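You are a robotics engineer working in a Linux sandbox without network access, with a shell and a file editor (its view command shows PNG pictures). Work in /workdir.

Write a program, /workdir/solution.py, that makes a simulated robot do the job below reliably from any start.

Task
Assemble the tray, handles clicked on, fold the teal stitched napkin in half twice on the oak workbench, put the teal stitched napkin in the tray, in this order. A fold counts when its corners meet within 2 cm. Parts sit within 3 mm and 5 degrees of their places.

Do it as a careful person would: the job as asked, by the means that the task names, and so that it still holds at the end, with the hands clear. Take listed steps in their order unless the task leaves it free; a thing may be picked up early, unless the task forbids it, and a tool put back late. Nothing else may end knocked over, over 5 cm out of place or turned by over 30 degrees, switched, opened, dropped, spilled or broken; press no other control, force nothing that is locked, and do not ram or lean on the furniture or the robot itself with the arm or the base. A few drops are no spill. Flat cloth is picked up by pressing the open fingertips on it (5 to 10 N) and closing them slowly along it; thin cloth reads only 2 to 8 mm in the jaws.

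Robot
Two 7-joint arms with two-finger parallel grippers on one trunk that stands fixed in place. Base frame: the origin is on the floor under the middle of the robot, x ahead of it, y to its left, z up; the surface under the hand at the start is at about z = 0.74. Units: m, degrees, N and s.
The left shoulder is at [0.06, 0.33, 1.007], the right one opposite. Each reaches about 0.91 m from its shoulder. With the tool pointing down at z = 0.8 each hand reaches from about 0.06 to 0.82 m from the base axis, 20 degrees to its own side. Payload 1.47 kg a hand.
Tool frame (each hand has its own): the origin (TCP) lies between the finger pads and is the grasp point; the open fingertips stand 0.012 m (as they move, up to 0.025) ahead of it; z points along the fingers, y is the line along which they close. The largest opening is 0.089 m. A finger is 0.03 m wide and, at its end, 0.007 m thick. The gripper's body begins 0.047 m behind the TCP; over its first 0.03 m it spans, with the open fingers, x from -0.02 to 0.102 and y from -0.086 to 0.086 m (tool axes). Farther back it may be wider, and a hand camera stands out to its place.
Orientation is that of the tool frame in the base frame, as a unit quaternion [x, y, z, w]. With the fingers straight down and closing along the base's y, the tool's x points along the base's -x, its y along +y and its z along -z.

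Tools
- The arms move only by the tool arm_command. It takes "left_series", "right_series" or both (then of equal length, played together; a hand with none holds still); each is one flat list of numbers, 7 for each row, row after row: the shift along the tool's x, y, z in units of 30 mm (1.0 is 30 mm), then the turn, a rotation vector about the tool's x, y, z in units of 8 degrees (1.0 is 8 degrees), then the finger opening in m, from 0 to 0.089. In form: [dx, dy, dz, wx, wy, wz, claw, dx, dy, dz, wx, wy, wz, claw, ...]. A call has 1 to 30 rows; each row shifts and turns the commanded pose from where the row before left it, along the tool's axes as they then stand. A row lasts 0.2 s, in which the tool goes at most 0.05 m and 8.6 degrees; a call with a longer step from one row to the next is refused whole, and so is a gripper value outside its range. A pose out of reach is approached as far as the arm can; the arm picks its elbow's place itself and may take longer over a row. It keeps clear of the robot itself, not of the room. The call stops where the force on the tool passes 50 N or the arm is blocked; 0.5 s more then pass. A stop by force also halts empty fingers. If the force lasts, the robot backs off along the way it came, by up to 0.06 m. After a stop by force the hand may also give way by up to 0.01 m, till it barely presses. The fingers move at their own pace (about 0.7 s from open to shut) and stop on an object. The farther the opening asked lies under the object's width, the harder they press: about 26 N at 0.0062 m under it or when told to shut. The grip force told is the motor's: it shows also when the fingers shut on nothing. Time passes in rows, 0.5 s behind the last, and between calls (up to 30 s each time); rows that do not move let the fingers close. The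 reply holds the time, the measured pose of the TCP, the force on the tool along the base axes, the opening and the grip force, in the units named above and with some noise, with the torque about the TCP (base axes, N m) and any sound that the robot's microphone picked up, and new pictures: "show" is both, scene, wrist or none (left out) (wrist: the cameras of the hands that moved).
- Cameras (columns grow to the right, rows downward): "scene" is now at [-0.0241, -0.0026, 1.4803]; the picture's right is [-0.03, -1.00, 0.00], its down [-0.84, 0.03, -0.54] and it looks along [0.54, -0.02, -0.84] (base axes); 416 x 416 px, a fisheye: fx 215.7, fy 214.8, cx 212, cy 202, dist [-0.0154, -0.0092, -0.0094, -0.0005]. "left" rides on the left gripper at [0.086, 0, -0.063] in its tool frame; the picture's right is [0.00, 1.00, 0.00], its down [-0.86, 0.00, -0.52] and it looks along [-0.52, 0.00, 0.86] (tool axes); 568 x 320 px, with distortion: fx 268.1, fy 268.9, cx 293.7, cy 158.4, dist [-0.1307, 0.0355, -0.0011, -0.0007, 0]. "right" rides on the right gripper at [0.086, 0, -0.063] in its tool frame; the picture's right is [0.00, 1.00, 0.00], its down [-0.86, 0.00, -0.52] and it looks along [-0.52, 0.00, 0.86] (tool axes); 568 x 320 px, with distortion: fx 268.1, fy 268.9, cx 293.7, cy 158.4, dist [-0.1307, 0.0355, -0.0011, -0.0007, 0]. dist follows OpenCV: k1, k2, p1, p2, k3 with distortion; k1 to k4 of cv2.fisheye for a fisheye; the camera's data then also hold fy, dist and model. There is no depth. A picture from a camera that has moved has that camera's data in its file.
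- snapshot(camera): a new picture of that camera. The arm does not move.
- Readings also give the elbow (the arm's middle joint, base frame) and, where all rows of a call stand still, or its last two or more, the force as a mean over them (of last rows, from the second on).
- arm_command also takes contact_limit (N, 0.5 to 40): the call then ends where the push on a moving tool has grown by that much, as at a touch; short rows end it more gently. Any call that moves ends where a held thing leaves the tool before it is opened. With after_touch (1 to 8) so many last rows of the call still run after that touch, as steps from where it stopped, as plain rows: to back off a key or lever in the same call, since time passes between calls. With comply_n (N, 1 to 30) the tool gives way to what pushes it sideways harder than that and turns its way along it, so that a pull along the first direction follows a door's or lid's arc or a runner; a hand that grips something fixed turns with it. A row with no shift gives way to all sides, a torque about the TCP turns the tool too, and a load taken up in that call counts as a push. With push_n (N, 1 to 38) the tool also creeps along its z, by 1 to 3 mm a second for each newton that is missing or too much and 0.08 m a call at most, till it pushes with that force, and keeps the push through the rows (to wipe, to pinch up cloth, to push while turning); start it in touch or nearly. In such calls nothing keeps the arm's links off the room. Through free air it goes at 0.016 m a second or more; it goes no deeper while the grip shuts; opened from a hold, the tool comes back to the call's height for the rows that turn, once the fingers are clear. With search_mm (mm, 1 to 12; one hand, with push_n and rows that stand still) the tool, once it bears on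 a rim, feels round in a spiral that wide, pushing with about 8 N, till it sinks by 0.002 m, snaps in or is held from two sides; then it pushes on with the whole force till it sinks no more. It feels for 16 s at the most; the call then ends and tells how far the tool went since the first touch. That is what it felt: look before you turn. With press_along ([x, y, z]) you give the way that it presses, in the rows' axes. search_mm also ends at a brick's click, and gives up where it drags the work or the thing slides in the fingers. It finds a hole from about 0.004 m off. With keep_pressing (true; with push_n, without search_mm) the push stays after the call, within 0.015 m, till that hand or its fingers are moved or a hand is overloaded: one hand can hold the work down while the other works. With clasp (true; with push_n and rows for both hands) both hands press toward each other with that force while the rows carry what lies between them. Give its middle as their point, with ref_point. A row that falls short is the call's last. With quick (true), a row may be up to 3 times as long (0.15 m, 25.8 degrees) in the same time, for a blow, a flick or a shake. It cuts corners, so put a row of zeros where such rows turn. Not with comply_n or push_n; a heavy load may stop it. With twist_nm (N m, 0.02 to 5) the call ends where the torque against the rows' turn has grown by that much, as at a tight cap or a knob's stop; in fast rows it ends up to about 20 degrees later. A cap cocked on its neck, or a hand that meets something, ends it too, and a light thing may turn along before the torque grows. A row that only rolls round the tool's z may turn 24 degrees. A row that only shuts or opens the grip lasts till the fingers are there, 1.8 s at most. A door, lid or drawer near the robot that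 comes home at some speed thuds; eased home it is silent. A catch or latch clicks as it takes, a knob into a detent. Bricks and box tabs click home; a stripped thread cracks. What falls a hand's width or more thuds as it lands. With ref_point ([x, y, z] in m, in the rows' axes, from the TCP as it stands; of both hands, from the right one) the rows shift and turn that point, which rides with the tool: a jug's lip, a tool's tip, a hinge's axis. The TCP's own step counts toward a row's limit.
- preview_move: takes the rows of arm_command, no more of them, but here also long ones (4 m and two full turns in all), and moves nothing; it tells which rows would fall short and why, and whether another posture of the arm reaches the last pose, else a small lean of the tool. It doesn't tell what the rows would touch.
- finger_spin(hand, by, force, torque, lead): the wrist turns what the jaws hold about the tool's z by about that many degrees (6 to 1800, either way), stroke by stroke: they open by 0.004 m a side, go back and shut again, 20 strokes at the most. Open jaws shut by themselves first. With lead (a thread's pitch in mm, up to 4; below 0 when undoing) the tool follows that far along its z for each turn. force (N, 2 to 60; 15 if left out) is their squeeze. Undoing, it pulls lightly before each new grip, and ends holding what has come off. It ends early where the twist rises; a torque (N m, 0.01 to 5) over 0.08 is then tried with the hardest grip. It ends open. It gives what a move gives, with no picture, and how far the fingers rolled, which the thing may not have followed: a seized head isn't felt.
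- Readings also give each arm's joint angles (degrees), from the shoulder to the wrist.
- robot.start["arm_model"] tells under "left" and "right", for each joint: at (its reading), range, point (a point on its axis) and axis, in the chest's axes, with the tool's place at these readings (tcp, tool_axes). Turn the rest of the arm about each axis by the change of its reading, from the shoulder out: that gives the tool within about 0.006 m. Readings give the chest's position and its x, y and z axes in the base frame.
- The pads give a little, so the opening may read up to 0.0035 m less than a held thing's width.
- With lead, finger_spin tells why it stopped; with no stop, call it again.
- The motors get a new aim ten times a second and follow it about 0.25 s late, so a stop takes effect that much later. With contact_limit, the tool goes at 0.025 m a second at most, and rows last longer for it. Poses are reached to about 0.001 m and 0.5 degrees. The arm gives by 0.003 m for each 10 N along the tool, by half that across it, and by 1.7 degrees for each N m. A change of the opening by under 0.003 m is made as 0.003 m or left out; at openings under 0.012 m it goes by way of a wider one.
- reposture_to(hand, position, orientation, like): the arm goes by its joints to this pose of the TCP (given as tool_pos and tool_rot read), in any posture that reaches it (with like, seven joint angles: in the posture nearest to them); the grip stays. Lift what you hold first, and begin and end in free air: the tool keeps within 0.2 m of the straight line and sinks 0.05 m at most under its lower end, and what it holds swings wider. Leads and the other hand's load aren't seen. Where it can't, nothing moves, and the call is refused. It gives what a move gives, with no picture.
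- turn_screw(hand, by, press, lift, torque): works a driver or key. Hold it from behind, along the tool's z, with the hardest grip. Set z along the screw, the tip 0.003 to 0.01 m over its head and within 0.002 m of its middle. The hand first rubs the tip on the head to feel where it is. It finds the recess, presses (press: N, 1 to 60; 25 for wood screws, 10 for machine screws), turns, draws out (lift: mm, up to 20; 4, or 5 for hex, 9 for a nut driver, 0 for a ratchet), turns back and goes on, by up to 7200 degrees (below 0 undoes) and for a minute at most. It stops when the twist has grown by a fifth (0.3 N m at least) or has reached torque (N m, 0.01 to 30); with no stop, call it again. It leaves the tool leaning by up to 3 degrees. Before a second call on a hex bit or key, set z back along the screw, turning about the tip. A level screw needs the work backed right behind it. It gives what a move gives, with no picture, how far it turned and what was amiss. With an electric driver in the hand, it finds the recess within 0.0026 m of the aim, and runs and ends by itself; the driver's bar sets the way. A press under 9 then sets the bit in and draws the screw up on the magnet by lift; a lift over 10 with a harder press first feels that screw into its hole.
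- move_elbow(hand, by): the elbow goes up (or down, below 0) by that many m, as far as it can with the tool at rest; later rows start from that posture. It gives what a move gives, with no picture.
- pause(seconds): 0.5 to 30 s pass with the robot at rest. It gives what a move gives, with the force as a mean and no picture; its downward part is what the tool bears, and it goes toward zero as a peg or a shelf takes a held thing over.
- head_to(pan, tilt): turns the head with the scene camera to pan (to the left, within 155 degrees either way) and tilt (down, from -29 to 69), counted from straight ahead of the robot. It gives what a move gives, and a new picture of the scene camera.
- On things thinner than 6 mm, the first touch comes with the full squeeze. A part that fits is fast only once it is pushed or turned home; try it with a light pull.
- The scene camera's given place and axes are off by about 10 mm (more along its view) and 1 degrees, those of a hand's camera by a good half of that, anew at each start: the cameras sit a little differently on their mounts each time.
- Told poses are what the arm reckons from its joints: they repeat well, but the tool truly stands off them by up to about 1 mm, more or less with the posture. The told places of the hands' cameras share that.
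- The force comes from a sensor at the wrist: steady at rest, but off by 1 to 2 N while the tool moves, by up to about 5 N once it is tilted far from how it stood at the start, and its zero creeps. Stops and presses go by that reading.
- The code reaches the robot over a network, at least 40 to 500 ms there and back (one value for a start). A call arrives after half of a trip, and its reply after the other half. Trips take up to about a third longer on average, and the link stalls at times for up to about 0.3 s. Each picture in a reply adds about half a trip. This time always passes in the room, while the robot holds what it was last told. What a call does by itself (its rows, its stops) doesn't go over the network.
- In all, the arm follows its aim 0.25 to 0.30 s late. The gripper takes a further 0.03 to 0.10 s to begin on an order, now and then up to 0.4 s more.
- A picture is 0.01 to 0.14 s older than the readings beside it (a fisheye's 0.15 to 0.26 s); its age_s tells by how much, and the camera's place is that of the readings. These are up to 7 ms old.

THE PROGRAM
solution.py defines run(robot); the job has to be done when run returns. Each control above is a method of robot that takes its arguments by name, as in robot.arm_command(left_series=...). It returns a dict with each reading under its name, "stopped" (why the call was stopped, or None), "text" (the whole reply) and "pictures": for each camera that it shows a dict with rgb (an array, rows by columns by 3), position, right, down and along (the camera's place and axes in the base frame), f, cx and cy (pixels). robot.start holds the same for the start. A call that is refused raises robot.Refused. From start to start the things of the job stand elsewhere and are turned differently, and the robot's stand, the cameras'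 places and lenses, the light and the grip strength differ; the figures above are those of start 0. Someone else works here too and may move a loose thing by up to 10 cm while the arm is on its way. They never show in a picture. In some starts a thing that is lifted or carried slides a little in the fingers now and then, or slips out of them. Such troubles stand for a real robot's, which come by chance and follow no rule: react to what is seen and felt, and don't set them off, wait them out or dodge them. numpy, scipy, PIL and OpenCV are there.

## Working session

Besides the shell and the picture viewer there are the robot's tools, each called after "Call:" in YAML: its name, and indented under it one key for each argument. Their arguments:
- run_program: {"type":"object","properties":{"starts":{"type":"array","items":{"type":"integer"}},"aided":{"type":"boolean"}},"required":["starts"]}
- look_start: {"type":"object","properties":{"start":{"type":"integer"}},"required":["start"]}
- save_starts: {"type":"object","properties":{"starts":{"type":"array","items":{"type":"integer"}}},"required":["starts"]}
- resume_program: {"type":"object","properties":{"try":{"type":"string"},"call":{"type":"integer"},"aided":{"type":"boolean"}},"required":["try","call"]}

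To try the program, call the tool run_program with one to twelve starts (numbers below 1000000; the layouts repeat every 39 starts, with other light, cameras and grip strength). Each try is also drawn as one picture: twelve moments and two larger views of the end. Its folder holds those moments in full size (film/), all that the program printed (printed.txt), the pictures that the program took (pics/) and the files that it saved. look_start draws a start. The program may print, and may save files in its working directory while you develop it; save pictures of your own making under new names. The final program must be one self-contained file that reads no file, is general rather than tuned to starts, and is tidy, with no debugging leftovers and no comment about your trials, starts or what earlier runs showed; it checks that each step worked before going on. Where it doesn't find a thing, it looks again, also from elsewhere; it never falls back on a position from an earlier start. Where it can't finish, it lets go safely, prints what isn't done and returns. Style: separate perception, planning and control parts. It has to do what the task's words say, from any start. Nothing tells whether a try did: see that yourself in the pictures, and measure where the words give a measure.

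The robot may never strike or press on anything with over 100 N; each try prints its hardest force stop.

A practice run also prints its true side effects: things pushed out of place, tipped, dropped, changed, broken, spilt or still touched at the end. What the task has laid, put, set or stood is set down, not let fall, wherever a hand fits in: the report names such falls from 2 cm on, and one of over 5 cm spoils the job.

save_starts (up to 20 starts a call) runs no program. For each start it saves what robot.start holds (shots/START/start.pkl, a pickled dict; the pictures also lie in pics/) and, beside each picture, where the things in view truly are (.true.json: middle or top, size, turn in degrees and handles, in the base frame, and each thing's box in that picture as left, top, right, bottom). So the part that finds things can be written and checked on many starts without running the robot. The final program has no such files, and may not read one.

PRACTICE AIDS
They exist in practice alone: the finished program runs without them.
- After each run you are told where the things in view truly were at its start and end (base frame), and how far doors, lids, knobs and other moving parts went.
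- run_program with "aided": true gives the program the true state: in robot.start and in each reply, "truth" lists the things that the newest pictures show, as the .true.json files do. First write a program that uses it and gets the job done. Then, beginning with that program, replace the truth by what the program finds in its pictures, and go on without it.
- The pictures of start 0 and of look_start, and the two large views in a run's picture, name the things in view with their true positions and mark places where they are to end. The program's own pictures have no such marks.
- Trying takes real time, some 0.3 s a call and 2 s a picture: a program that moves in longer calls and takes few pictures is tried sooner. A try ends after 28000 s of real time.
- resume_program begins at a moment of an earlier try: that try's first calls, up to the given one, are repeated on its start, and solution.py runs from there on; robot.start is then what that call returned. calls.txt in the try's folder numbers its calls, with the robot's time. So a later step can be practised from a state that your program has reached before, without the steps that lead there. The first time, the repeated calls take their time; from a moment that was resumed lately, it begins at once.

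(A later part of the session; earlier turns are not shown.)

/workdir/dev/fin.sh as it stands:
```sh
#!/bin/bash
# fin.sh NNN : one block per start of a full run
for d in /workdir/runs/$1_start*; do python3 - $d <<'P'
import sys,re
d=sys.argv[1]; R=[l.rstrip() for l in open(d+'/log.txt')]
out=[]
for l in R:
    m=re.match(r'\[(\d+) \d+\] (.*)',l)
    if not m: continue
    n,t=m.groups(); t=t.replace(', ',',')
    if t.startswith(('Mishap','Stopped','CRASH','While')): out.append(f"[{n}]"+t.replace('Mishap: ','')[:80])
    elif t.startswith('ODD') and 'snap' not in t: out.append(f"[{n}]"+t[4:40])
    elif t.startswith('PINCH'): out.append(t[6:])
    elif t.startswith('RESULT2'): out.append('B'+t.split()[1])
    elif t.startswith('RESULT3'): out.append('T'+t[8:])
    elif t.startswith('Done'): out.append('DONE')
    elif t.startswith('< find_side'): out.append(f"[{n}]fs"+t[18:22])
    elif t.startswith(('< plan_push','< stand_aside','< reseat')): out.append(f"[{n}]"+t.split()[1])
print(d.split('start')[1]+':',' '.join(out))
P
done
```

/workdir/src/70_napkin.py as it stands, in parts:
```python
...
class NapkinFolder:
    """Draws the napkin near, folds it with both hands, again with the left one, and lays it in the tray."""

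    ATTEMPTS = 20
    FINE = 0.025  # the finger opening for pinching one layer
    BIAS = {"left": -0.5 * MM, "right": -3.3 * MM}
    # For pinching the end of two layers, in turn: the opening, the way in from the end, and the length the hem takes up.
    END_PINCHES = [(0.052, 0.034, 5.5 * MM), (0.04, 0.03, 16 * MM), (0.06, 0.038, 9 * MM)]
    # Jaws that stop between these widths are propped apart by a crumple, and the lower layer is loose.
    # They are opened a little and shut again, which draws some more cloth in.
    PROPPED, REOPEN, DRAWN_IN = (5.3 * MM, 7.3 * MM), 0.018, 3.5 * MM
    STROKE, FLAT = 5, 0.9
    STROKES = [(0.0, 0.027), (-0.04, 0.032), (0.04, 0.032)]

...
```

Call:
run_program:
  starts: [2033,2029,1001,1007,1013,2005,1021,1027,1009,2022]
  aided: true

```text
start 2033: the program ran to its end; ended at 284 s after 130 calls; force stops 0; side effects: none; picture: runs/085_start2033/film.png
truly, at the start (base frame, m): notched tray side middle [0.588, -0.17, 0.767], turned 0.0 degrees; plain tray side middle [0.588, -0.216, 0.763], turned 0.0 degrees; notched tray side middle [0.588, -0.262, 0.767], turned 0.0 degrees; plain tray side middle [0.588, -0.308, 0.763], turned 0.0 degrees; brass handle middle [0.693, -0.371, 0.75], turned 72.0 degrees; brass handle middle [0.604, -0.414, 0.749], turned 12.0 degrees; teal stitched napkin middle [0.557, 0.253, 0.741], its own corners [[0.713, 0.165, 0.741], [0.649, 0.401, 0.742], [0.41, 0.339, 0.741], [0.474, 0.103, 0.743]], 100% lying open; oak workbench top [0.598, -0.34, 0.74], turned -90.0 degrees; tray top [0.588, -0.025, 0.754], turned -90.0 degrees; tray parts board middle [0.588, -0.16, 0.751], turned -90.0 degrees; napkin tray middle [0.588, -0.025, 0.75], turned -90.0 degrees
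truly, at the end (base frame, m): notched tray side middle [0.588, -0.17, 0.767], turned 0.0 degrees; plain tray side middle [0.588, -0.216, 0.763], turned 0.0 degrees; notched tray side middle [0.588, -0.262, 0.767], turned 0.0 degrees; plain tray side middle [0.588, -0.308, 0.763], turned 0.0 degrees; brass handle middle [0.693, -0.371, 0.75], turned 72.0 degrees; brass handle middle [0.604, -0.414, 0.749], turned 12.0 degrees; teal stitched napkin middle [0.587, -0.017, 0.759], its own corners [[0.522, -0.059, 0.755], [0.523, -0.061, 0.758], [0.526, -0.069, 0.756], [0.519, -0.053, 0.757]], 26% lying open; oak workbench top [0.598, -0.34, 0.74], turned -90.0 degrees; tray top [0.588, -0.025, 0.754], turned -90.0 degrees; napkin tray middle [0.588, -0.025, 0.75], turned -90.0 degrees; tray parts board middle [0.588, -0.16, 0.751], turned -90.0 degrees

start 2029: the program ran to its end; ended at 286 s after 135 calls; force stops 0; side effects: none; picture: runs/085_start2029/film.png
truly, at the start (base frame, m): notched tray side middle [0.588, -0.17, 0.767], turned 0.0 degrees; plain tray side middle [0.588, -0.216, 0.763], turned 0.0 degrees; notched tray side middle [0.588, -0.262, 0.767], turned 0.0 degrees; plain tray side middle [0.588, -0.308, 0.763], turned 0.0 degrees; brass handle middle [0.636, -0.119, 0.758], turned -125.0 degrees; brass handle middle [0.58, -0.384, 0.75], turned 47.0 degrees; teal stitched napkin middle [0.62, 0.289, 0.741], its own corners [[0.699, 0.129, 0.741], [0.779, 0.359, 0.742], [0.547, 0.443, 0.741], [0.467, 0.212, 0.743]], 100% lying open; oak workbench top [0.598, -0.34, 0.74], turned -90.0 degrees; tray top [0.588, -0.025, 0.754], turned -90.0 degrees; tray parts board middle [0.588, -0.16, 0.751], turned -90.0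 degrees; napkin tray middle [0.588, -0.025, 0.75], turned -90.0 degrees
truly, at the end (base frame, m): notched tray side middle [0.588, -0.17, 0.767], turned 0.0 degrees; plain tray side middle [0.588, -0.216, 0.763], turned 0.0 degrees; notched tray side middle [0.588, -0.262, 0.767], turned 0.0 degrees; plain tray side middle [0.588, -0.308, 0.763], turned 0.0 degrees; brass handle middle [0.637, -0.119, 0.758], turned -125.0 degrees; brass handle middle [0.58, -0.384, 0.75], turned 47.0 degrees; teal stitched napkin middle [0.589, -0.014, 0.76], its own corners [[0.538, -0.072, 0.755], [0.526, -0.064, 0.762], [0.526, -0.071, 0.758], [0.531, -0.064, 0.756]], 27% lying open; oak workbench top [0.598, -0.34, 0.74], turned -90.0 degrees; tray top [0.588, -0.025, 0.754], turned -90.0 degrees; napkin tray middle [0.588, -0.025, 0.75], turned -90.0 degrees; tray parts board middle [0.588, -0.16, 0.751], turned -90.0 degrees

start 1001: the program ran to its end; ended at 287 s after 124 calls; force stops 0; side effects: none; picture: runs/085_start1001/film.png
truly, at the start (base frame, m): notched tray side middle [0.688, -0.12, 0.767], turned 0.0 degrees; plain tray side middle [0.688, -0.166, 0.763], turned 0.0 degrees; notched tray side middle [0.688, -0.212, 0.767], turned 0.0 degrees; plain tray side middle [0.688, -0.258, 0.763], turned 0.0 degrees; brass handle middle [0.76, -0.419, 0.744], turned 0.0 degrees; brass handle middle [0.618, -0.29, 0.75], turned -179.0 degrees; teal stitched napkin middle [0.702, 0.335, 0.741], its own corners [[0.848, 0.231, 0.741], [0.809, 0.472, 0.742], [0.565, 0.435, 0.741], [0.603, 0.194, 0.743]], 100% lying open; oak workbench top [0.698, -0.29, 0.74], turned -90.0 degrees; tray top [0.688, 0.025, 0.754], turned -90.0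 degrees; napkin tray middle [0.688, 0.025, 0.75], turned -90.0 degrees
truly, at the end (base frame, m): notched tray side middle [0.688, -0.12, 0.767], turned 0.0 degrees; plain tray side middle [0.688, -0.166, 0.763], turned 0.0 degrees; notched tray side middle [0.688, -0.212, 0.767], turned 0.0 degrees; plain tray side middle [0.688, -0.258, 0.763], turned 0.0 degrees; brass handle middle [0.618, -0.29, 0.75], turned -179.0 degrees; teal stitched napkin middle [0.686, 0.03, 0.76], its own corners [[0.621, 0.004, 0.755], [0.624, -0.011, 0.756], [0.627, -0.025, 0.756], [0.617, -0.005, 0.755]], 27% lying open; oak workbench top [0.698, -0.29, 0.74], turned -90.0 degrees; tray top [0.688, 0.025, 0.754], turned -90.0 degrees; napkin tray middle [0.688, 0.025, 0.75], turned -90.0 degrees; tray parts board middle [0.688, -0.11, 0.751], turned -90.0 degrees

start 1007: the program ran to its end; ended at 244 s after 131 calls; force stops 0; side effects: none; picture: runs/085_start1007/film.png
truly, at the start (base frame, m): notched tray side middle [0.638, -0.12, 0.767], turned 0.0 degrees; plain tray side middle [0.638, -0.166, 0.763], turned 0.0 degrees; notched tray side middle [0.638, -0.212, 0.767], turned 0.0 degrees; plain tray side middle [0.638, -0.258, 0.763], turned 0.0 degrees; brass handle middle [0.678, -0.37, 0.748], turned -46.0 degrees; brass handle middle [0.52, -0.302, 0.748], turned -77.0 degrees; teal stitched napkin middle [0.581, 0.319, 0.741], its own corners [[0.732, 0.224, 0.741], [0.68, 0.462, 0.742], [0.438, 0.412, 0.741], [0.491, 0.173, 0.743]], 100% lying open; oak workbench top [0.648, -0.29, 0.74], turned -90.0 degrees; tray top [0.638, 0.025, 0.754], turned -90.0 degrees; tray parts board middle [0.638, -0.11, 0.751], turned -90.0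 degrees; napkin tray middle [0.638, 0.025, 0.75], turned -90.0 degrees
truly, at the end (base frame, m): notched tray side middle [0.638, -0.12, 0.767], turned 0.0 degrees; plain tray side middle [0.638, -0.166, 0.763], turned 0.0 degrees; notched tray side middle [0.638, -0.212, 0.767], turned 0.0 degrees; plain tray side middle [0.638, -0.258, 0.763], turned 0.0 degrees; brass handle middle [0.678, -0.37, 0.748], turned -46.0 degrees; brass handle middle [0.52, -0.302, 0.748], turned -77.0 degrees; teal stitched napkin middle [0.637, 0.032, 0.76], its own corners [[0.583, -0.023, 0.755], [0.581, -0.02, 0.758], [0.583, -0.027, 0.757], [0.576, -0.017, 0.756]], 26% lying open; oak workbench top [0.648, -0.29, 0.74], turned -90.0 degrees; tray top [0.638, 0.025, 0.754], turned -90.0 degrees; napkin tray middle [0.638, 0.025, 0.75], turned -90.0 degrees; tray parts board middle [0.638, -0.11, 0.751], turned -90.0 degrees

start 1013: the program ran to its end; ended at 328 s after 138 calls; force stops 0; side effects: none; picture: runs/085_start1013/film.png
truly, at the start (base frame, m): notched tray side middle [0.588, -0.22, 0.767], turned 0.0 degrees; plain tray side middle [0.588, -0.266, 0.763], turned 0.0 degrees; notched tray side middle [0.588, -0.312, 0.767], turned 0.0 degrees; plain tray side middle [0.588, -0.358, 0.763], turned 0.0 degrees; brass handle middle [0.684, -0.529, 0.744], turned 111.0 degrees; brass handle middle [0.485, -0.404, 0.75], turned 67.0 degrees; teal stitched napkin middle [0.637, 0.259, 0.741], its own corners [[0.779, 0.15, 0.741], [0.749, 0.393, 0.742], [0.503, 0.364, 0.741], [0.534, 0.122, 0.743]], 100% lying open; oak workbench top [0.598, -0.39, 0.74], turned -90.0 degrees; tray top [0.588, -0.075, 0.754], turned -90.0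 degrees; napkin tray middle [0.588, -0.075, 0.75], turned -90.0 degrees
truly, at the end (base frame, m): notched tray side middle [0.588, -0.22, 0.767], turned 0.0 degrees; plain tray side middle [0.588, -0.266, 0.763], turned 0.0 degrees; notched tray side middle [0.588, -0.312, 0.767], turned 0.0 degrees; plain tray side middle [0.588, -0.358, 0.763], turned 0.0 degrees; brass handle middle [0.485, -0.404, 0.75], turned 67.0 degrees; teal stitched napkin middle [0.585, -0.063, 0.76], its own corners [[0.525, -0.115, 0.755], [0.52, -0.117, 0.76], [0.523, -0.116, 0.757], [0.537, -0.116, 0.757]], 25% lying open; oak workbench top [0.598, -0.39, 0.74], turned -90.0 degrees; tray top [0.588, -0.075, 0.754], turned -90.0 degrees; napkin tray middle [0.588, -0.075, 0.75], turned -90.0 degrees; tray parts board middle [0.588, -0.21, 0.751], turned -90.0 degrees; reel stand leaflet middle [0.857, 0.73, 1.133], turned -90.0 degrees

start 2005: the program ran to its end; ended at 239 s after 128 calls; force stops 0; side effects: none; picture: runs/085_start2005/film.png
truly, at the start (base frame, m): notched tray side middle [0.688, -0.27, 0.767], turned 0.0 degrees; plain tray side middle [0.688, -0.316, 0.763], turned 0.0 degrees; notched tray side middle [0.688, -0.362, 0.767], turned 0.0 degrees; plain tray side middle [0.688, -0.408, 0.763], turned 0.0 degrees; brass handle middle [0.762, -0.495, 0.75], turned -5.0 degrees; brass handle middle [0.583, -0.503, 0.75], turned -127.0 degrees; teal stitched napkin middle [0.745, 0.173, 0.741], its own corners [[0.827, 0.014, 0.741], [0.903, 0.246, 0.742], [0.669, 0.325, 0.741], [0.593, 0.093, 0.743]], 100% lying open; oak workbench top [0.698, -0.44, 0.74], turned -90.0 degrees; tray top [0.688, -0.125, 0.754], turned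 -90.0 degrees; tray parts board middle [0.688, -0.26, 0.751], turned -90.0 degrees; napkin tray middle [0.688, -0.125, 0.75], turned -90.0 degrees
truly, at the end (base frame, m): notched tray side middle [0.688, -0.27, 0.767], turned 0.0 degrees; plain tray side middle [0.688, -0.316, 0.763], turned 0.0 degrees; notched tray side middle [0.688, -0.362, 0.767], turned 0.0 degrees; plain tray side middle [0.688, -0.408, 0.763], turned 0.0 degrees; brass handle middle [0.583, -0.503, 0.75], turned -127.0 degrees; teal stitched napkin middle [0.685, -0.118, 0.76], its own corners [[0.624, -0.167, 0.755], [0.625, -0.152, 0.766], [0.627, -0.173, 0.759], [0.623, -0.162, 0.757]], 25% lying open; oak workbench top [0.698, -0.44, 0.74], turned -90.0 degrees; tray top [0.688, -0.125, 0.754], turned -90.0 degrees; napkin tray middle [0.688, -0.125, 0.75], turned -90.0 degrees; tray parts board middle [0.688, -0.26, 0.751], turned -90.0 degrees

start 1021: the program ran to its end; ended at 348 s after 158 calls; force stops 0; side effects: none; picture: runs/085_start1021/film.png
truly, at the start (base frame, m): notched tray side middle [0.588, -0.22, 0.767], turned 0.0 degrees; plain tray side middle [0.588, -0.266, 0.763], turned 0.0 degrees; notched tray side middle [0.588, -0.312, 0.767], turned 0.0 degrees; plain tray side middle [0.588, -0.358, 0.763], turned 0.0 degrees; brass handle middle [0.609, -0.177, 0.757], turned -108.0 degrees; brass handle middle [0.479, -0.405, 0.75], turned -11.0 degrees; teal stitched napkin middle [0.559, 0.209, 0.741], its own corners [[0.667, 0.066, 0.741], [0.703, 0.308, 0.742], [0.459, 0.346, 0.741], [0.424, 0.104, 0.743]], 100% lying open; oak workbench top [0.598, -0.39, 0.74], turned -90.0 degrees; tray top [0.588, -0.075, 0.754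], turned -90.0 degrees; napkin tray middle [0.588, -0.075, 0.75], turned -90.0 degrees
truly, at the end (base frame, m): notched tray side middle [0.588, -0.22, 0.767], turned 0.0 degrees; plain tray side middle [0.588, -0.266, 0.763], turned 0.0 degrees; notched tray side middle [0.588, -0.312, 0.767], turned 0.0 degrees; plain tray side middle [0.588, -0.358, 0.763], turned 0.0 degrees; brass handle middle [0.609, -0.177, 0.757], turned -108.0 degrees; brass handle middle [0.479, -0.405, 0.75], turned -11.0 degrees; teal stitched napkin middle [0.587, -0.064, 0.761], its own corners [[0.528, -0.098, 0.754], [0.53, -0.116, 0.763], [0.527, -0.119, 0.758], [0.527, -0.115, 0.757]], 26% lying open; oak workbench top [0.598, -0.39, 0.74], turned -90.0 degrees; tray top [0.588, -0.075, 0.754], turned -90.0 degrees; napkin tray middle [0.588, -0.075, 0.75], turned -90.0 degrees; tray parts board middle [0.588, -0.21, 0.751], turned -90.0 degrees; reel stand leaflet middle [0.856, 0.73, 1.133], turned -90.0 degrees

start 1027: the program ran to its end; ended at 277 s after 141 calls; force stops 0; side effects: none; picture: runs/085_start1027/film.png
truly, at the start (base frame, m): notched tray side middle [0.588, -0.22, 0.767], turned 0.0 degrees; plain tray side middle [0.588, -0.266, 0.763], turned 0.0 degrees; notched tray side middle [0.588, -0.312, 0.767], turned 0.0 degrees; plain tray side middle [0.588, -0.358, 0.763], turned 0.0 degrees; brass handle middle [0.758, -0.283, 0.744], turned -58.0 degrees; brass handle middle [0.502, -0.395, 0.75], turned -167.0 degrees; teal stitched napkin middle [0.577, 0.235, 0.741], its own corners [[0.739, 0.159, 0.741], [0.658, 0.389, 0.742], [0.424, 0.31, 0.741], [0.505, 0.079, 0.743]], 100% lying open; oak workbench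 top [0.598, -0.39, 0.74], turned -90.0 degrees; tray top [0.588, -0.075, 0.754], turned -90.0 degrees; tray parts board middle [0.588, -0.21, 0.751], turned -90.0 degrees; napkin tray middle [0.588, -0.075, 0.75], turned -90.0 degrees
truly, at the end (base frame, m): notched tray side middle [0.588, -0.22, 0.767], turned 0.0 degrees; plain tray side middle [0.588, -0.266, 0.763], turned 0.0 degrees; notched tray side middle [0.588, -0.312, 0.767], turned 0.0 degrees; plain tray side middle [0.588, -0.358, 0.763], turned 0.0 degrees; brass handle middle [0.758, -0.283, 0.744], turned -58.0 degrees; brass handle middle [0.502, -0.395, 0.75], turned -167.0 degrees; teal stitched napkin middle [0.587, -0.069, 0.76], its own corners [[0.522, -0.109, 0.755], [0.523, -0.111, 0.758], [0.523, -0.118, 0.757], [0.52, -0.101, 0.757]], 26% lying open; oak workbench top [0.598, -0.39, 0.74], turned -90.0 degrees; tray top [0.588, -0.075, 0.754], turned -90.0 degrees; napkin tray middle [0.588, -0.075, 0.75], turned -90.0 degrees; tray parts board middle [0.588, -0.21, 0.751], turned -90.0 degrees; reel stand leaflet middle [0.856, 0.73, 1.133], turned -90.0 degrees

start 1009: the program ran to its end; ended at 304 s after 161 calls; force stops 0; side effects: none; picture: runs/085_start1009/film.png
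truly, at the start (base frame, m): notched tray side middle [0.588, -0.17, 0.767], turned 0.0 degrees; plain tray side middle [0.588, -0.216, 0.763], turned 0.0 degrees; notched tray side middle [0.588, -0.262, 0.767], turned 0.0 degrees; plain tray side middle [0.588, -0.308, 0.763], turned 0.0 degrees; brass handle middle [0.648, -0.483, 0.744], turned 136.0 degrees; brass handle middle [0.53, -0.418, 0.748], turned 174.0 degrees; teal stitched napkin middle [0.615, 0.316, 0.741], its own corners [[0.74, 0.188, 0.741], [0.745, 0.432, 0.742], [0.498, 0.439, 0.741], [0.493, 0.195, 0.743]], 100% lying open; oak workbench top [0.598, -0.34, 0.74], turned -90.0 degrees; tray top [0.588, -0.025, 0.754], turned -90.0 degrees; tray parts board middle [0.588, -0.16, 0.751], turned -90.0 degrees; napkin tray middle [0.588, -0.025, 0.75], turned -90.0 degrees
truly, at the end (base frame, m): notched tray side middle [0.588, -0.17, 0.767], turned 0.0 degrees; plain tray side middle [0.588, -0.216, 0.763], turned 0.0 degrees; notched tray side middle [0.588, -0.262, 0.767], turned 0.0 degrees; plain tray side middle [0.588, -0.308, 0.763], turned 0.0 degrees; brass handle middle [0.53, -0.418, 0.748], turned 174.0 degrees; teal stitched napkin middle [0.582, -0.031, 0.763], its own corners [[0.535, -0.081, 0.755], [0.531, -0.08, 0.758], [0.53, -0.082, 0.757], [0.529, -0.075, 0.756]], 21% lying open; oak workbench top [0.598, -0.34, 0.74], turned -90.0 degrees; tray top [0.588, -0.025, 0.754], turned -90.0 degrees; napkin tray middle [0.588, -0.025, 0.75], turned -90.0 degrees; tray parts board middle [0.588, -0.16, 0.751], turned -90.0 degrees

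start 2022: the program ran to its end; ended at 326 s after 148 calls; force stops 0; side effects: none; picture: runs/085_start2022/film.png
truly, at the start (base frame, m): notched tray side middle [0.638, -0.17, 0.767], turned 0.0 degrees; plain tray side middle [0.638, -0.216, 0.763], turned 0.0 degrees; notched tray side middle [0.638, -0.262, 0.767], turned 0.0 degrees; plain tray side middle [0.638, -0.308, 0.763], turned 0.0 degrees; brass handle middle [0.688, -0.238, 0.764], turned -4.0 degrees; brass handle middle [0.568, -0.393, 0.75], turned -41.0 degrees; teal stitched napkin middle [0.648, 0.294, 0.741], its own corners [[0.814, 0.229, 0.741], [0.718, 0.453, 0.742], [0.49, 0.358, 0.741], [0.586, 0.134, 0.743]], 100% lying open; oak workbench top [0.648, -0.34, 0.74], turned -90.0 degrees; tray top [0.638, -0.025, 0.754], turned -90.0 degrees; tray parts board middle [0.638, -0.16, 0.751], turned -90.0 degrees; napkin tray middle [0.638, -0.025, 0.75], turned -90.0 degrees
truly, at the end (base frame, m): notched tray side middle [0.638, -0.17, 0.767], turned 0.0 degrees; plain tray side middle [0.638, -0.216, 0.763], turned 0.0 degrees; notched tray side middle [0.638, -0.262, 0.767], turned 0.0 degrees; plain tray side middle [0.638, -0.308, 0.763], turned 0.0 degrees; brass handle middle [0.688, -0.238, 0.764], turned -4.0 degrees; brass handle middle [0.568, -0.393, 0.75], turned -41.0 degrees; teal stitched napkin middle [0.636, -0.018, 0.759], its own corners [[0.567, -0.076, 0.755], [0.584, -0.073, 0.762], [0.582, -0.073, 0.759], [0.576, -0.077, 0.759]], 26% lying open; oak workbench top [0.648, -0.34, 0.74], turned -90.0 degrees; tray top [0.638, -0.025, 0.754], turned -90.0 degrees; napkin tray middle [0.638, -0.025, 0.75], turned -90.0 degrees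; tray parts board middle [0.638, -0.16, 0.751], turned -90.0 degrees
```

```bash
cd /workdir; dev/fin.sh 085 | sed 's/a0\.0[0-9] //; s/ at \[[^]]*\]//' | cut -c1-420; grep -h RESULT1 runs/085_start*/log.txt | sed 's/.*RESULT1//' | tr '\n' ' '; grep -h RESULT2 runs/085_start*/log.txt | sed 's/.*RESULT2//; s/ //g' | tr '\n' ' '
```

```text
1001: {'out': 9} w3.8 3.2/0.11 B18 a0.94 T30 [[5,-10,1],[8,-24,1],[2,5,0],[-2,-5,0]] z36 w [6.3] m [-3,9,0,-5] a0.92 DONE
1007: {'out': 11} w5.3 2.3/0.00 B13 a0.93 T12 [[2,0,2],[4,-7,1],[4,-3,-1],[-3,3,0]] z34 w [7.1] m [-2,6,0,-5] a0.92 DONE
1009: {'part': 45} w6.7 w6.5 w6.7 w6.0 [68]the fingers got no hold of the napkin's lower layer. w2.9 2.9/0.00 B10 a0.62 tray 45 10[[-1,4,5],[-2,-2,1],[3,-3,-2],[-3,3,2]]z55 a0.73 tray 69 9[[-1,-2,2],[-2,-4,1],[3,-3,-1],[-3,3,0]]z43 T9 [[-1,-2,2],[-2,-4,1],[3,-3,-1],[-3,3,0]] z41 w [7.9] m [0,5,8,3] a0.78 DONE
1013: {'part': 50} w6.0 w2.8 2.8/0.00 B16 a0.80 tray 54 18[[-11,6,2],[-9,2,0],[-6,1,-1],[6,-1,1]]z51 a0.91 T17 [[-11,-2,4],[-8,-1,1],[-6,1,-1],[6,-1,1]] z33 w [7.2] m [8,11,9,9] a0.91 DONE
1021: {'part': 50} w6.5 w6.0 w6.0 w6.0 [64]the fingers got no hold of the napkin's lower layer. w6.0 w2.9 2.9/0.00 B9 a0.82 tray 53 22[[1,-10,4],[-2,-14,1],[1,8,-1],[0,-9,1]]z49 a0.86 tray 55 21[[0,-10,4],[-2,-12,1],[0,9,0],[-1,-9,0]]z45 T21 [[2,-9,7],[-1,-12,2],[0,9,-2],[-1,-8,1]] z34 w [6.7] m [6,10,11,7] a0.94 DONE
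1027: {'out': 9} w4.0 2.5/0.35 [64]a layer of the napkin stayed behind. w4.3 2.5/0.02 B9 a0.94 T17 [[2,-6,2],[2,-13,1],[1,-4,-1],[-1,4,1]] z37 w [7.9] m [-3,3,3,-3] a0.93 DONE
2005: {'out': 9} w5.2 2.4/0.03 B10 a0.91 T22 [[2,13,10],[4,-8,3],[1,-3,-1],[0,3,1]] z34 w [8.0] m [-2,6,0,-2] a0.91 DONE
2022: {'part': 50} w7.0 w6.7 w6.3 w6.3 [60]the fingers got no hold of the napkin's lower layer. w6.7 w5.9 w5.2 3.0/0.00 B17 a0.84 tray 56 17[[12,6,2],[10,4,1],[-4,1,-2],[3,-1,2]]z47 a0.95 T19 [[13,4,5],[11,4,2],[-4,1,-2],[5,-1,2]] z29 w [8.1] m [5,7,9,11] a0.95 DONE
2029: {'part': 55} w4.8 2.3/0.06 B12 a0.86 tray 62 14[[-7,4,5],[-9,-2,1],[3,-4,0],[-3,4,0]]z42 a0.93 T16 [[-8,4,6],[-8,-3,2],[4,-4,-1],[-3,4,0]] z32 w [8.4] m [3,10,9,4] a0.93 DONE
2033: {'out': 11} w4.2 3.0/0.02 B11 a0.95 T17 [[3,-5,2],[6,-13,0],[2,-3,-1],[-1,3,1]] z32 w [6.5] m [-6,4,1,-6] a0.95 DONE
 [[4, 1], [-1, 0]] w [3.2, 3.2]  [[3, 1], [0, 0]] w [2.1, 2.1]  [[3, 0], [0, -1]] w [1.9, 1.6]  [[5, 12], [-21, 12]] w [2.0, 4.0]  [[5, 2], [-4, 1]] w [1.9, 3.2]  [[6, 1], [-2, 1]] w [1.4, 3.2]  [[7, 3], [-4, 2]] w [2.0, 4.0]  [[8, 9], [-16, 9]] w [1.5, 4.1]  [[3, 0], [-2, 0]] w [1.7, 3.2]  [[4, 0], [0, -1]] w [1.5, 3.0] 18[[3,1,4],[9,-11,-1],[4,-3,-1],[-4,3,2]]z17 13[[2,-1,4],[3,-9,0],[3,-3,-1],[-3,3,1]]z14 10[[0,5,6],[-1,0,2],[3,-2,-1],[-3,2,1]]z13 16[[-10,1,3],[-6,-2,0],[-6,0,-1],[6,-1,0]]z13 9[[3,3,6],[-1,-1,2],[2,-2,-1],[-2,2,1]]z15 9[[1,3,3],[0,-3,1],[3,-3,-1],[-3,3,1]]z13 10[[2,2,5],[2,-7,1],[1,-1,-1],[-1,1,1]]z14 17[[12,5,2],[10,3,1],[-4,1,-2],[4,-1,2]]z11 12[[-7,4,3],[-7,-4,1],[2,-3,-1],[-2,3,0]]z13 11[[2,3,4],[4,-6,1],[3,-3,-1],[-3,3,1]]z15 
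```

```bash
cd /workdir; for r in 064 065 072 073 076 077 080; do echo -n "$r: "; grep -h RESULT1 runs/${r}_start*/log.txt 2>/dev/null | sed 's/.*RESULT1//; s/ //g' | tr '\n' ' '; echo; done; grep -h "BIAS =" dev/src_0*/70_napkin.py; python3 dev/sq2.py 085_start1009 $(ls runs/085_start1009/pics/*.png | xargs -n1 basename | grep -v scene | sort -n | tail -9 | head -6 | cut -c1-3)
```

```text
064: [[2,-1],[0,-2]]w[3.2,1.5] [[5,1],[-2,1]]w[1.9,1.9] [[2,-1],[-1,-1]]w[2.4,1.9] [[3,0],[-1,1]]w[1.6,1.6] [[4,1],[-3,2]]w[2.1,2.1] [[3,0],[-1,-1]]w[1.6,1.6] [[3,12],[-24,11]]w[3.2,3.6] [[5,2],[-2,1]]w[1.8,1.8] [[1,0],[-1,-1]]w[3.2,1.4] [[1,0],[-1,-1]]w[2.9,2.6] [[2,-1],[0,-1]]w[2.3,2.1] 
065: [[2,0],[0,0]]w[3.5,1.8] [[3,1],[-2,1]]w[2.0,3.2] [[3,1],[-1,1]]w[2.0,2.0] [[1,-1],[0,-1]]w[2.3,1.6] [[2,1],[-3,1]]w[1.5,1.5] [[3,0],[0,0]]w[2.1,2.1] [[5,1],[-2,1]]w[2.1,1.5] [[3,1],[-2,0]]w[3.2,3.2] [[4,1],[-1,0]]w[1.6,3.6] [[3,0],[-1,0]]w[2.0,2.8] [[1,1],[-2,0]]w[3.1,1.7] [[4,2],[-2,1]]w[3.2,1.9] 
072: [[5,1],[-2,0]]w[2.1,1.8] [[3,0],[0,0]]w[1.9,1.6] [[5,2],[-2,1]]w[1.9,3.4] [[5,1],[-2,0]]w[1.9,3.3] [[3,-1],[0,-1]]w[3.2,1.6] [[4,0],[0,0]]w[1.6,3.2] [[2,0],[-1,0]]w[2.4,1.5] [[4,1],[-1,1]]w[1.6,3.2] [[4,0],[-1,0]]w[3.2,2.4] [[3,1],[-1,1]]w[2.0,2.0] [[4,1],[-2,1]]w[2.0,2.0] 
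073: 
076: [[4,0],[-1,1]]w[1.9,1.6] [[6,1],[-1,1]]w[2.0,3.6] [[2,0],[-1,0]]w[1.5,1.5] [[4,1],[-3,1]]w[1.9,1.9] [[6,2],[-3,2]]w[1.6,3.6] [[2,0],[-1,-1]]w[2.4,3.2] [[5,1],[-3,1]]w[2.0,1.5] [[2,0],[-2,-1]]w[2.4,2.0] [[2,0],[0,-1]]w[2.6,2.9] [[2,0],[-2,-1]]w[3.7,3.2] [[4,1],[-1,1]]w[2.0,1.6] [[3,4],[-6,4]]w[2.8,4.6] 
077: [[2,0],[-1,0]]w[2.8,1.8] [[2,0],[-1,-1]]w[1.9,1.6] [[4,0],[0,0]]w[1.6,2.3] [[1,-1],[-1,-1]]w[3.6,3.2] [[2,0],[0,-1]]w[2.4,1.9] [[2,0],[-1,-1]]w[2.0,3.2] [[5,4],[-3,4]]w[1.6,1.6] [[4,0],[-2,0]]w[2.2,3.2] [[1,0],[-1,-1]]w[2.4,2.4] [[4,0],[-1,0]]w[1.8,3.2] 
080: [[4,1],[-1,0]]w[1.9,3.2] [[3,0],[-1,0]]w[1.6,2.0] [[5,1],[-2,0]]w[1.9,3.0] [[3,0],[0,-1]]w[1.6,3.2] [[20,11],[-6,11]]w[4.3,2.9] [[4,1],[-1,0]]w[2.1,2.1] [[3,0],[0,-1]]w[3.2,2.0] [[4,2],[-3,1]]w[1.5,3.3] [[5,3],[-3,1]]w[1.6,1.6] 
    BIAS = {"left": -0.5 * MM, "right": -2 * MM}
    BIAS = {"left": -0.5 * MM, "right": -2 * MM}
    BIAS = {"left": -0.5 * MM, "right": -2 * MM}
    BIAS = {"left": -0.5 * MM, "right": -2 * MM}
    BIAS = {"left": -0.5 * MM, "right": -2 * MM}
    BIAS = {"left": -0.5 * MM, "right": -2 * MM}
```

View /workdir/dev/v.png

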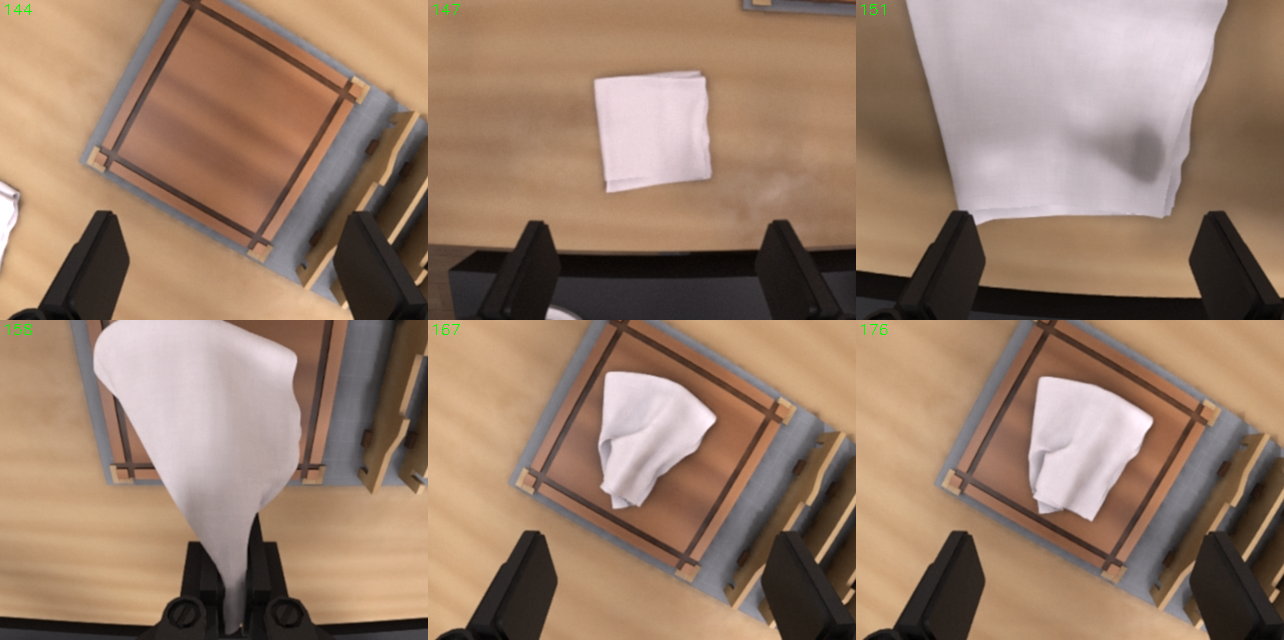

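```bash
cd /workdir; sed -i 's/"right": -3.3 \* MM}/"right": -1.5 * MM}/' src/70_napkin.py; dev/build.sh; diff -r dev/src_084 src; grep -n "Recorder\|experiment\|truth\|open(" solution.py; rm -rf dev/src_086; cp -r src dev/src_086
```

```text
diff -r dev/src_084/45_cloth_plan.py src/45_cloth_plan.py
59c59
<     aside = np.clip(square.size[1] / 2 - lowest + 10 * MM + WIDE_OPEN / 2, -0.014, 0.014)
---
>     aside = np.clip(square.size[1] / 2 - lowest + 11 * MM + WIDE_OPEN / 2, -0.014, 0.014)
diff -r dev/src_084/70_napkin.py src/70_napkin.py
11c11
<     BIAS = {"left": -0.5 * MM, "right": -2 * MM}
---
>     BIAS = {"left": -0.5 * MM, "right": -1.5 * MM}
192,195c192,195
<     def stroke(self, arm, start):
<         """Pin the quartered napkin at the start with one fingertip, and sweep the other out over its loose ends."""
<         tool = tool_on(start(4 * MM * Z), start.yaw, 0.012)
<         self.hover(arm, tool, 0.012)
---
>     def stroke(self, arm, start, opening=0.012):
>         """Pin the quartered napkin with the fingertip left of the start, and sweep the other out towards its loose ends."""
>         tool = tool_on(start(4 * MM * Z), start.yaw, opening)
>         self.hover(arm, tool, opening)
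223c223
<         """Stroke out the ridge that the pinch may have left; the napkin then covers less than it did on the bench."""
---
>         """Pull out a ridge that the pinch may have left; the napkin then covers less than it did on the bench."""
225,227c225,231
<         outline = find_outline(self.place.look_at(arm, floor.p, 0.26), self.kit, floor.p[2] + 1.5 * MM)
<         if outline and outline.area < self.FLAT * area:
<             self.stroke(arm, floor @ Pose([-0.04, 0.03, 0.0]))
---
>         pin = floor @ Pose([-0.04, 0.042, 0.0], turn(Z, -90))
>         for inset in (0.014, 0.018):
>             outline = find_outline(self.place.look_at(arm, floor.p, 0.26), self.kit, floor.p[2] + 1.5 * MM)
>             if not outline or outline.area > self.FLAT * area:
>                 return
>             span = np.clip(outline.extent(pin) - inset, 0.03, WIDE_OPEN - 0.01)
>             self.stroke(arm, Pose(pin(X * span / 2), floor.R), span)
266,267c270,273
<         openings = np.linspace(0.012, wide, int((wide - 0.012) / pace) + 2)
<         self.work_fingers(arms, [next(iter(arms)).opening] * 5, push_n=self.STROKE)
---
>         narrow = next(iter(arms)).opening
>         self.work_fingers(arms, [narrow] * 5, push_n=self.STROKE)
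>         narrow = max(narrow, 0.012)
>         openings = np.linspace(narrow, wide, int((wide - narrow) / pace) + 2)
```

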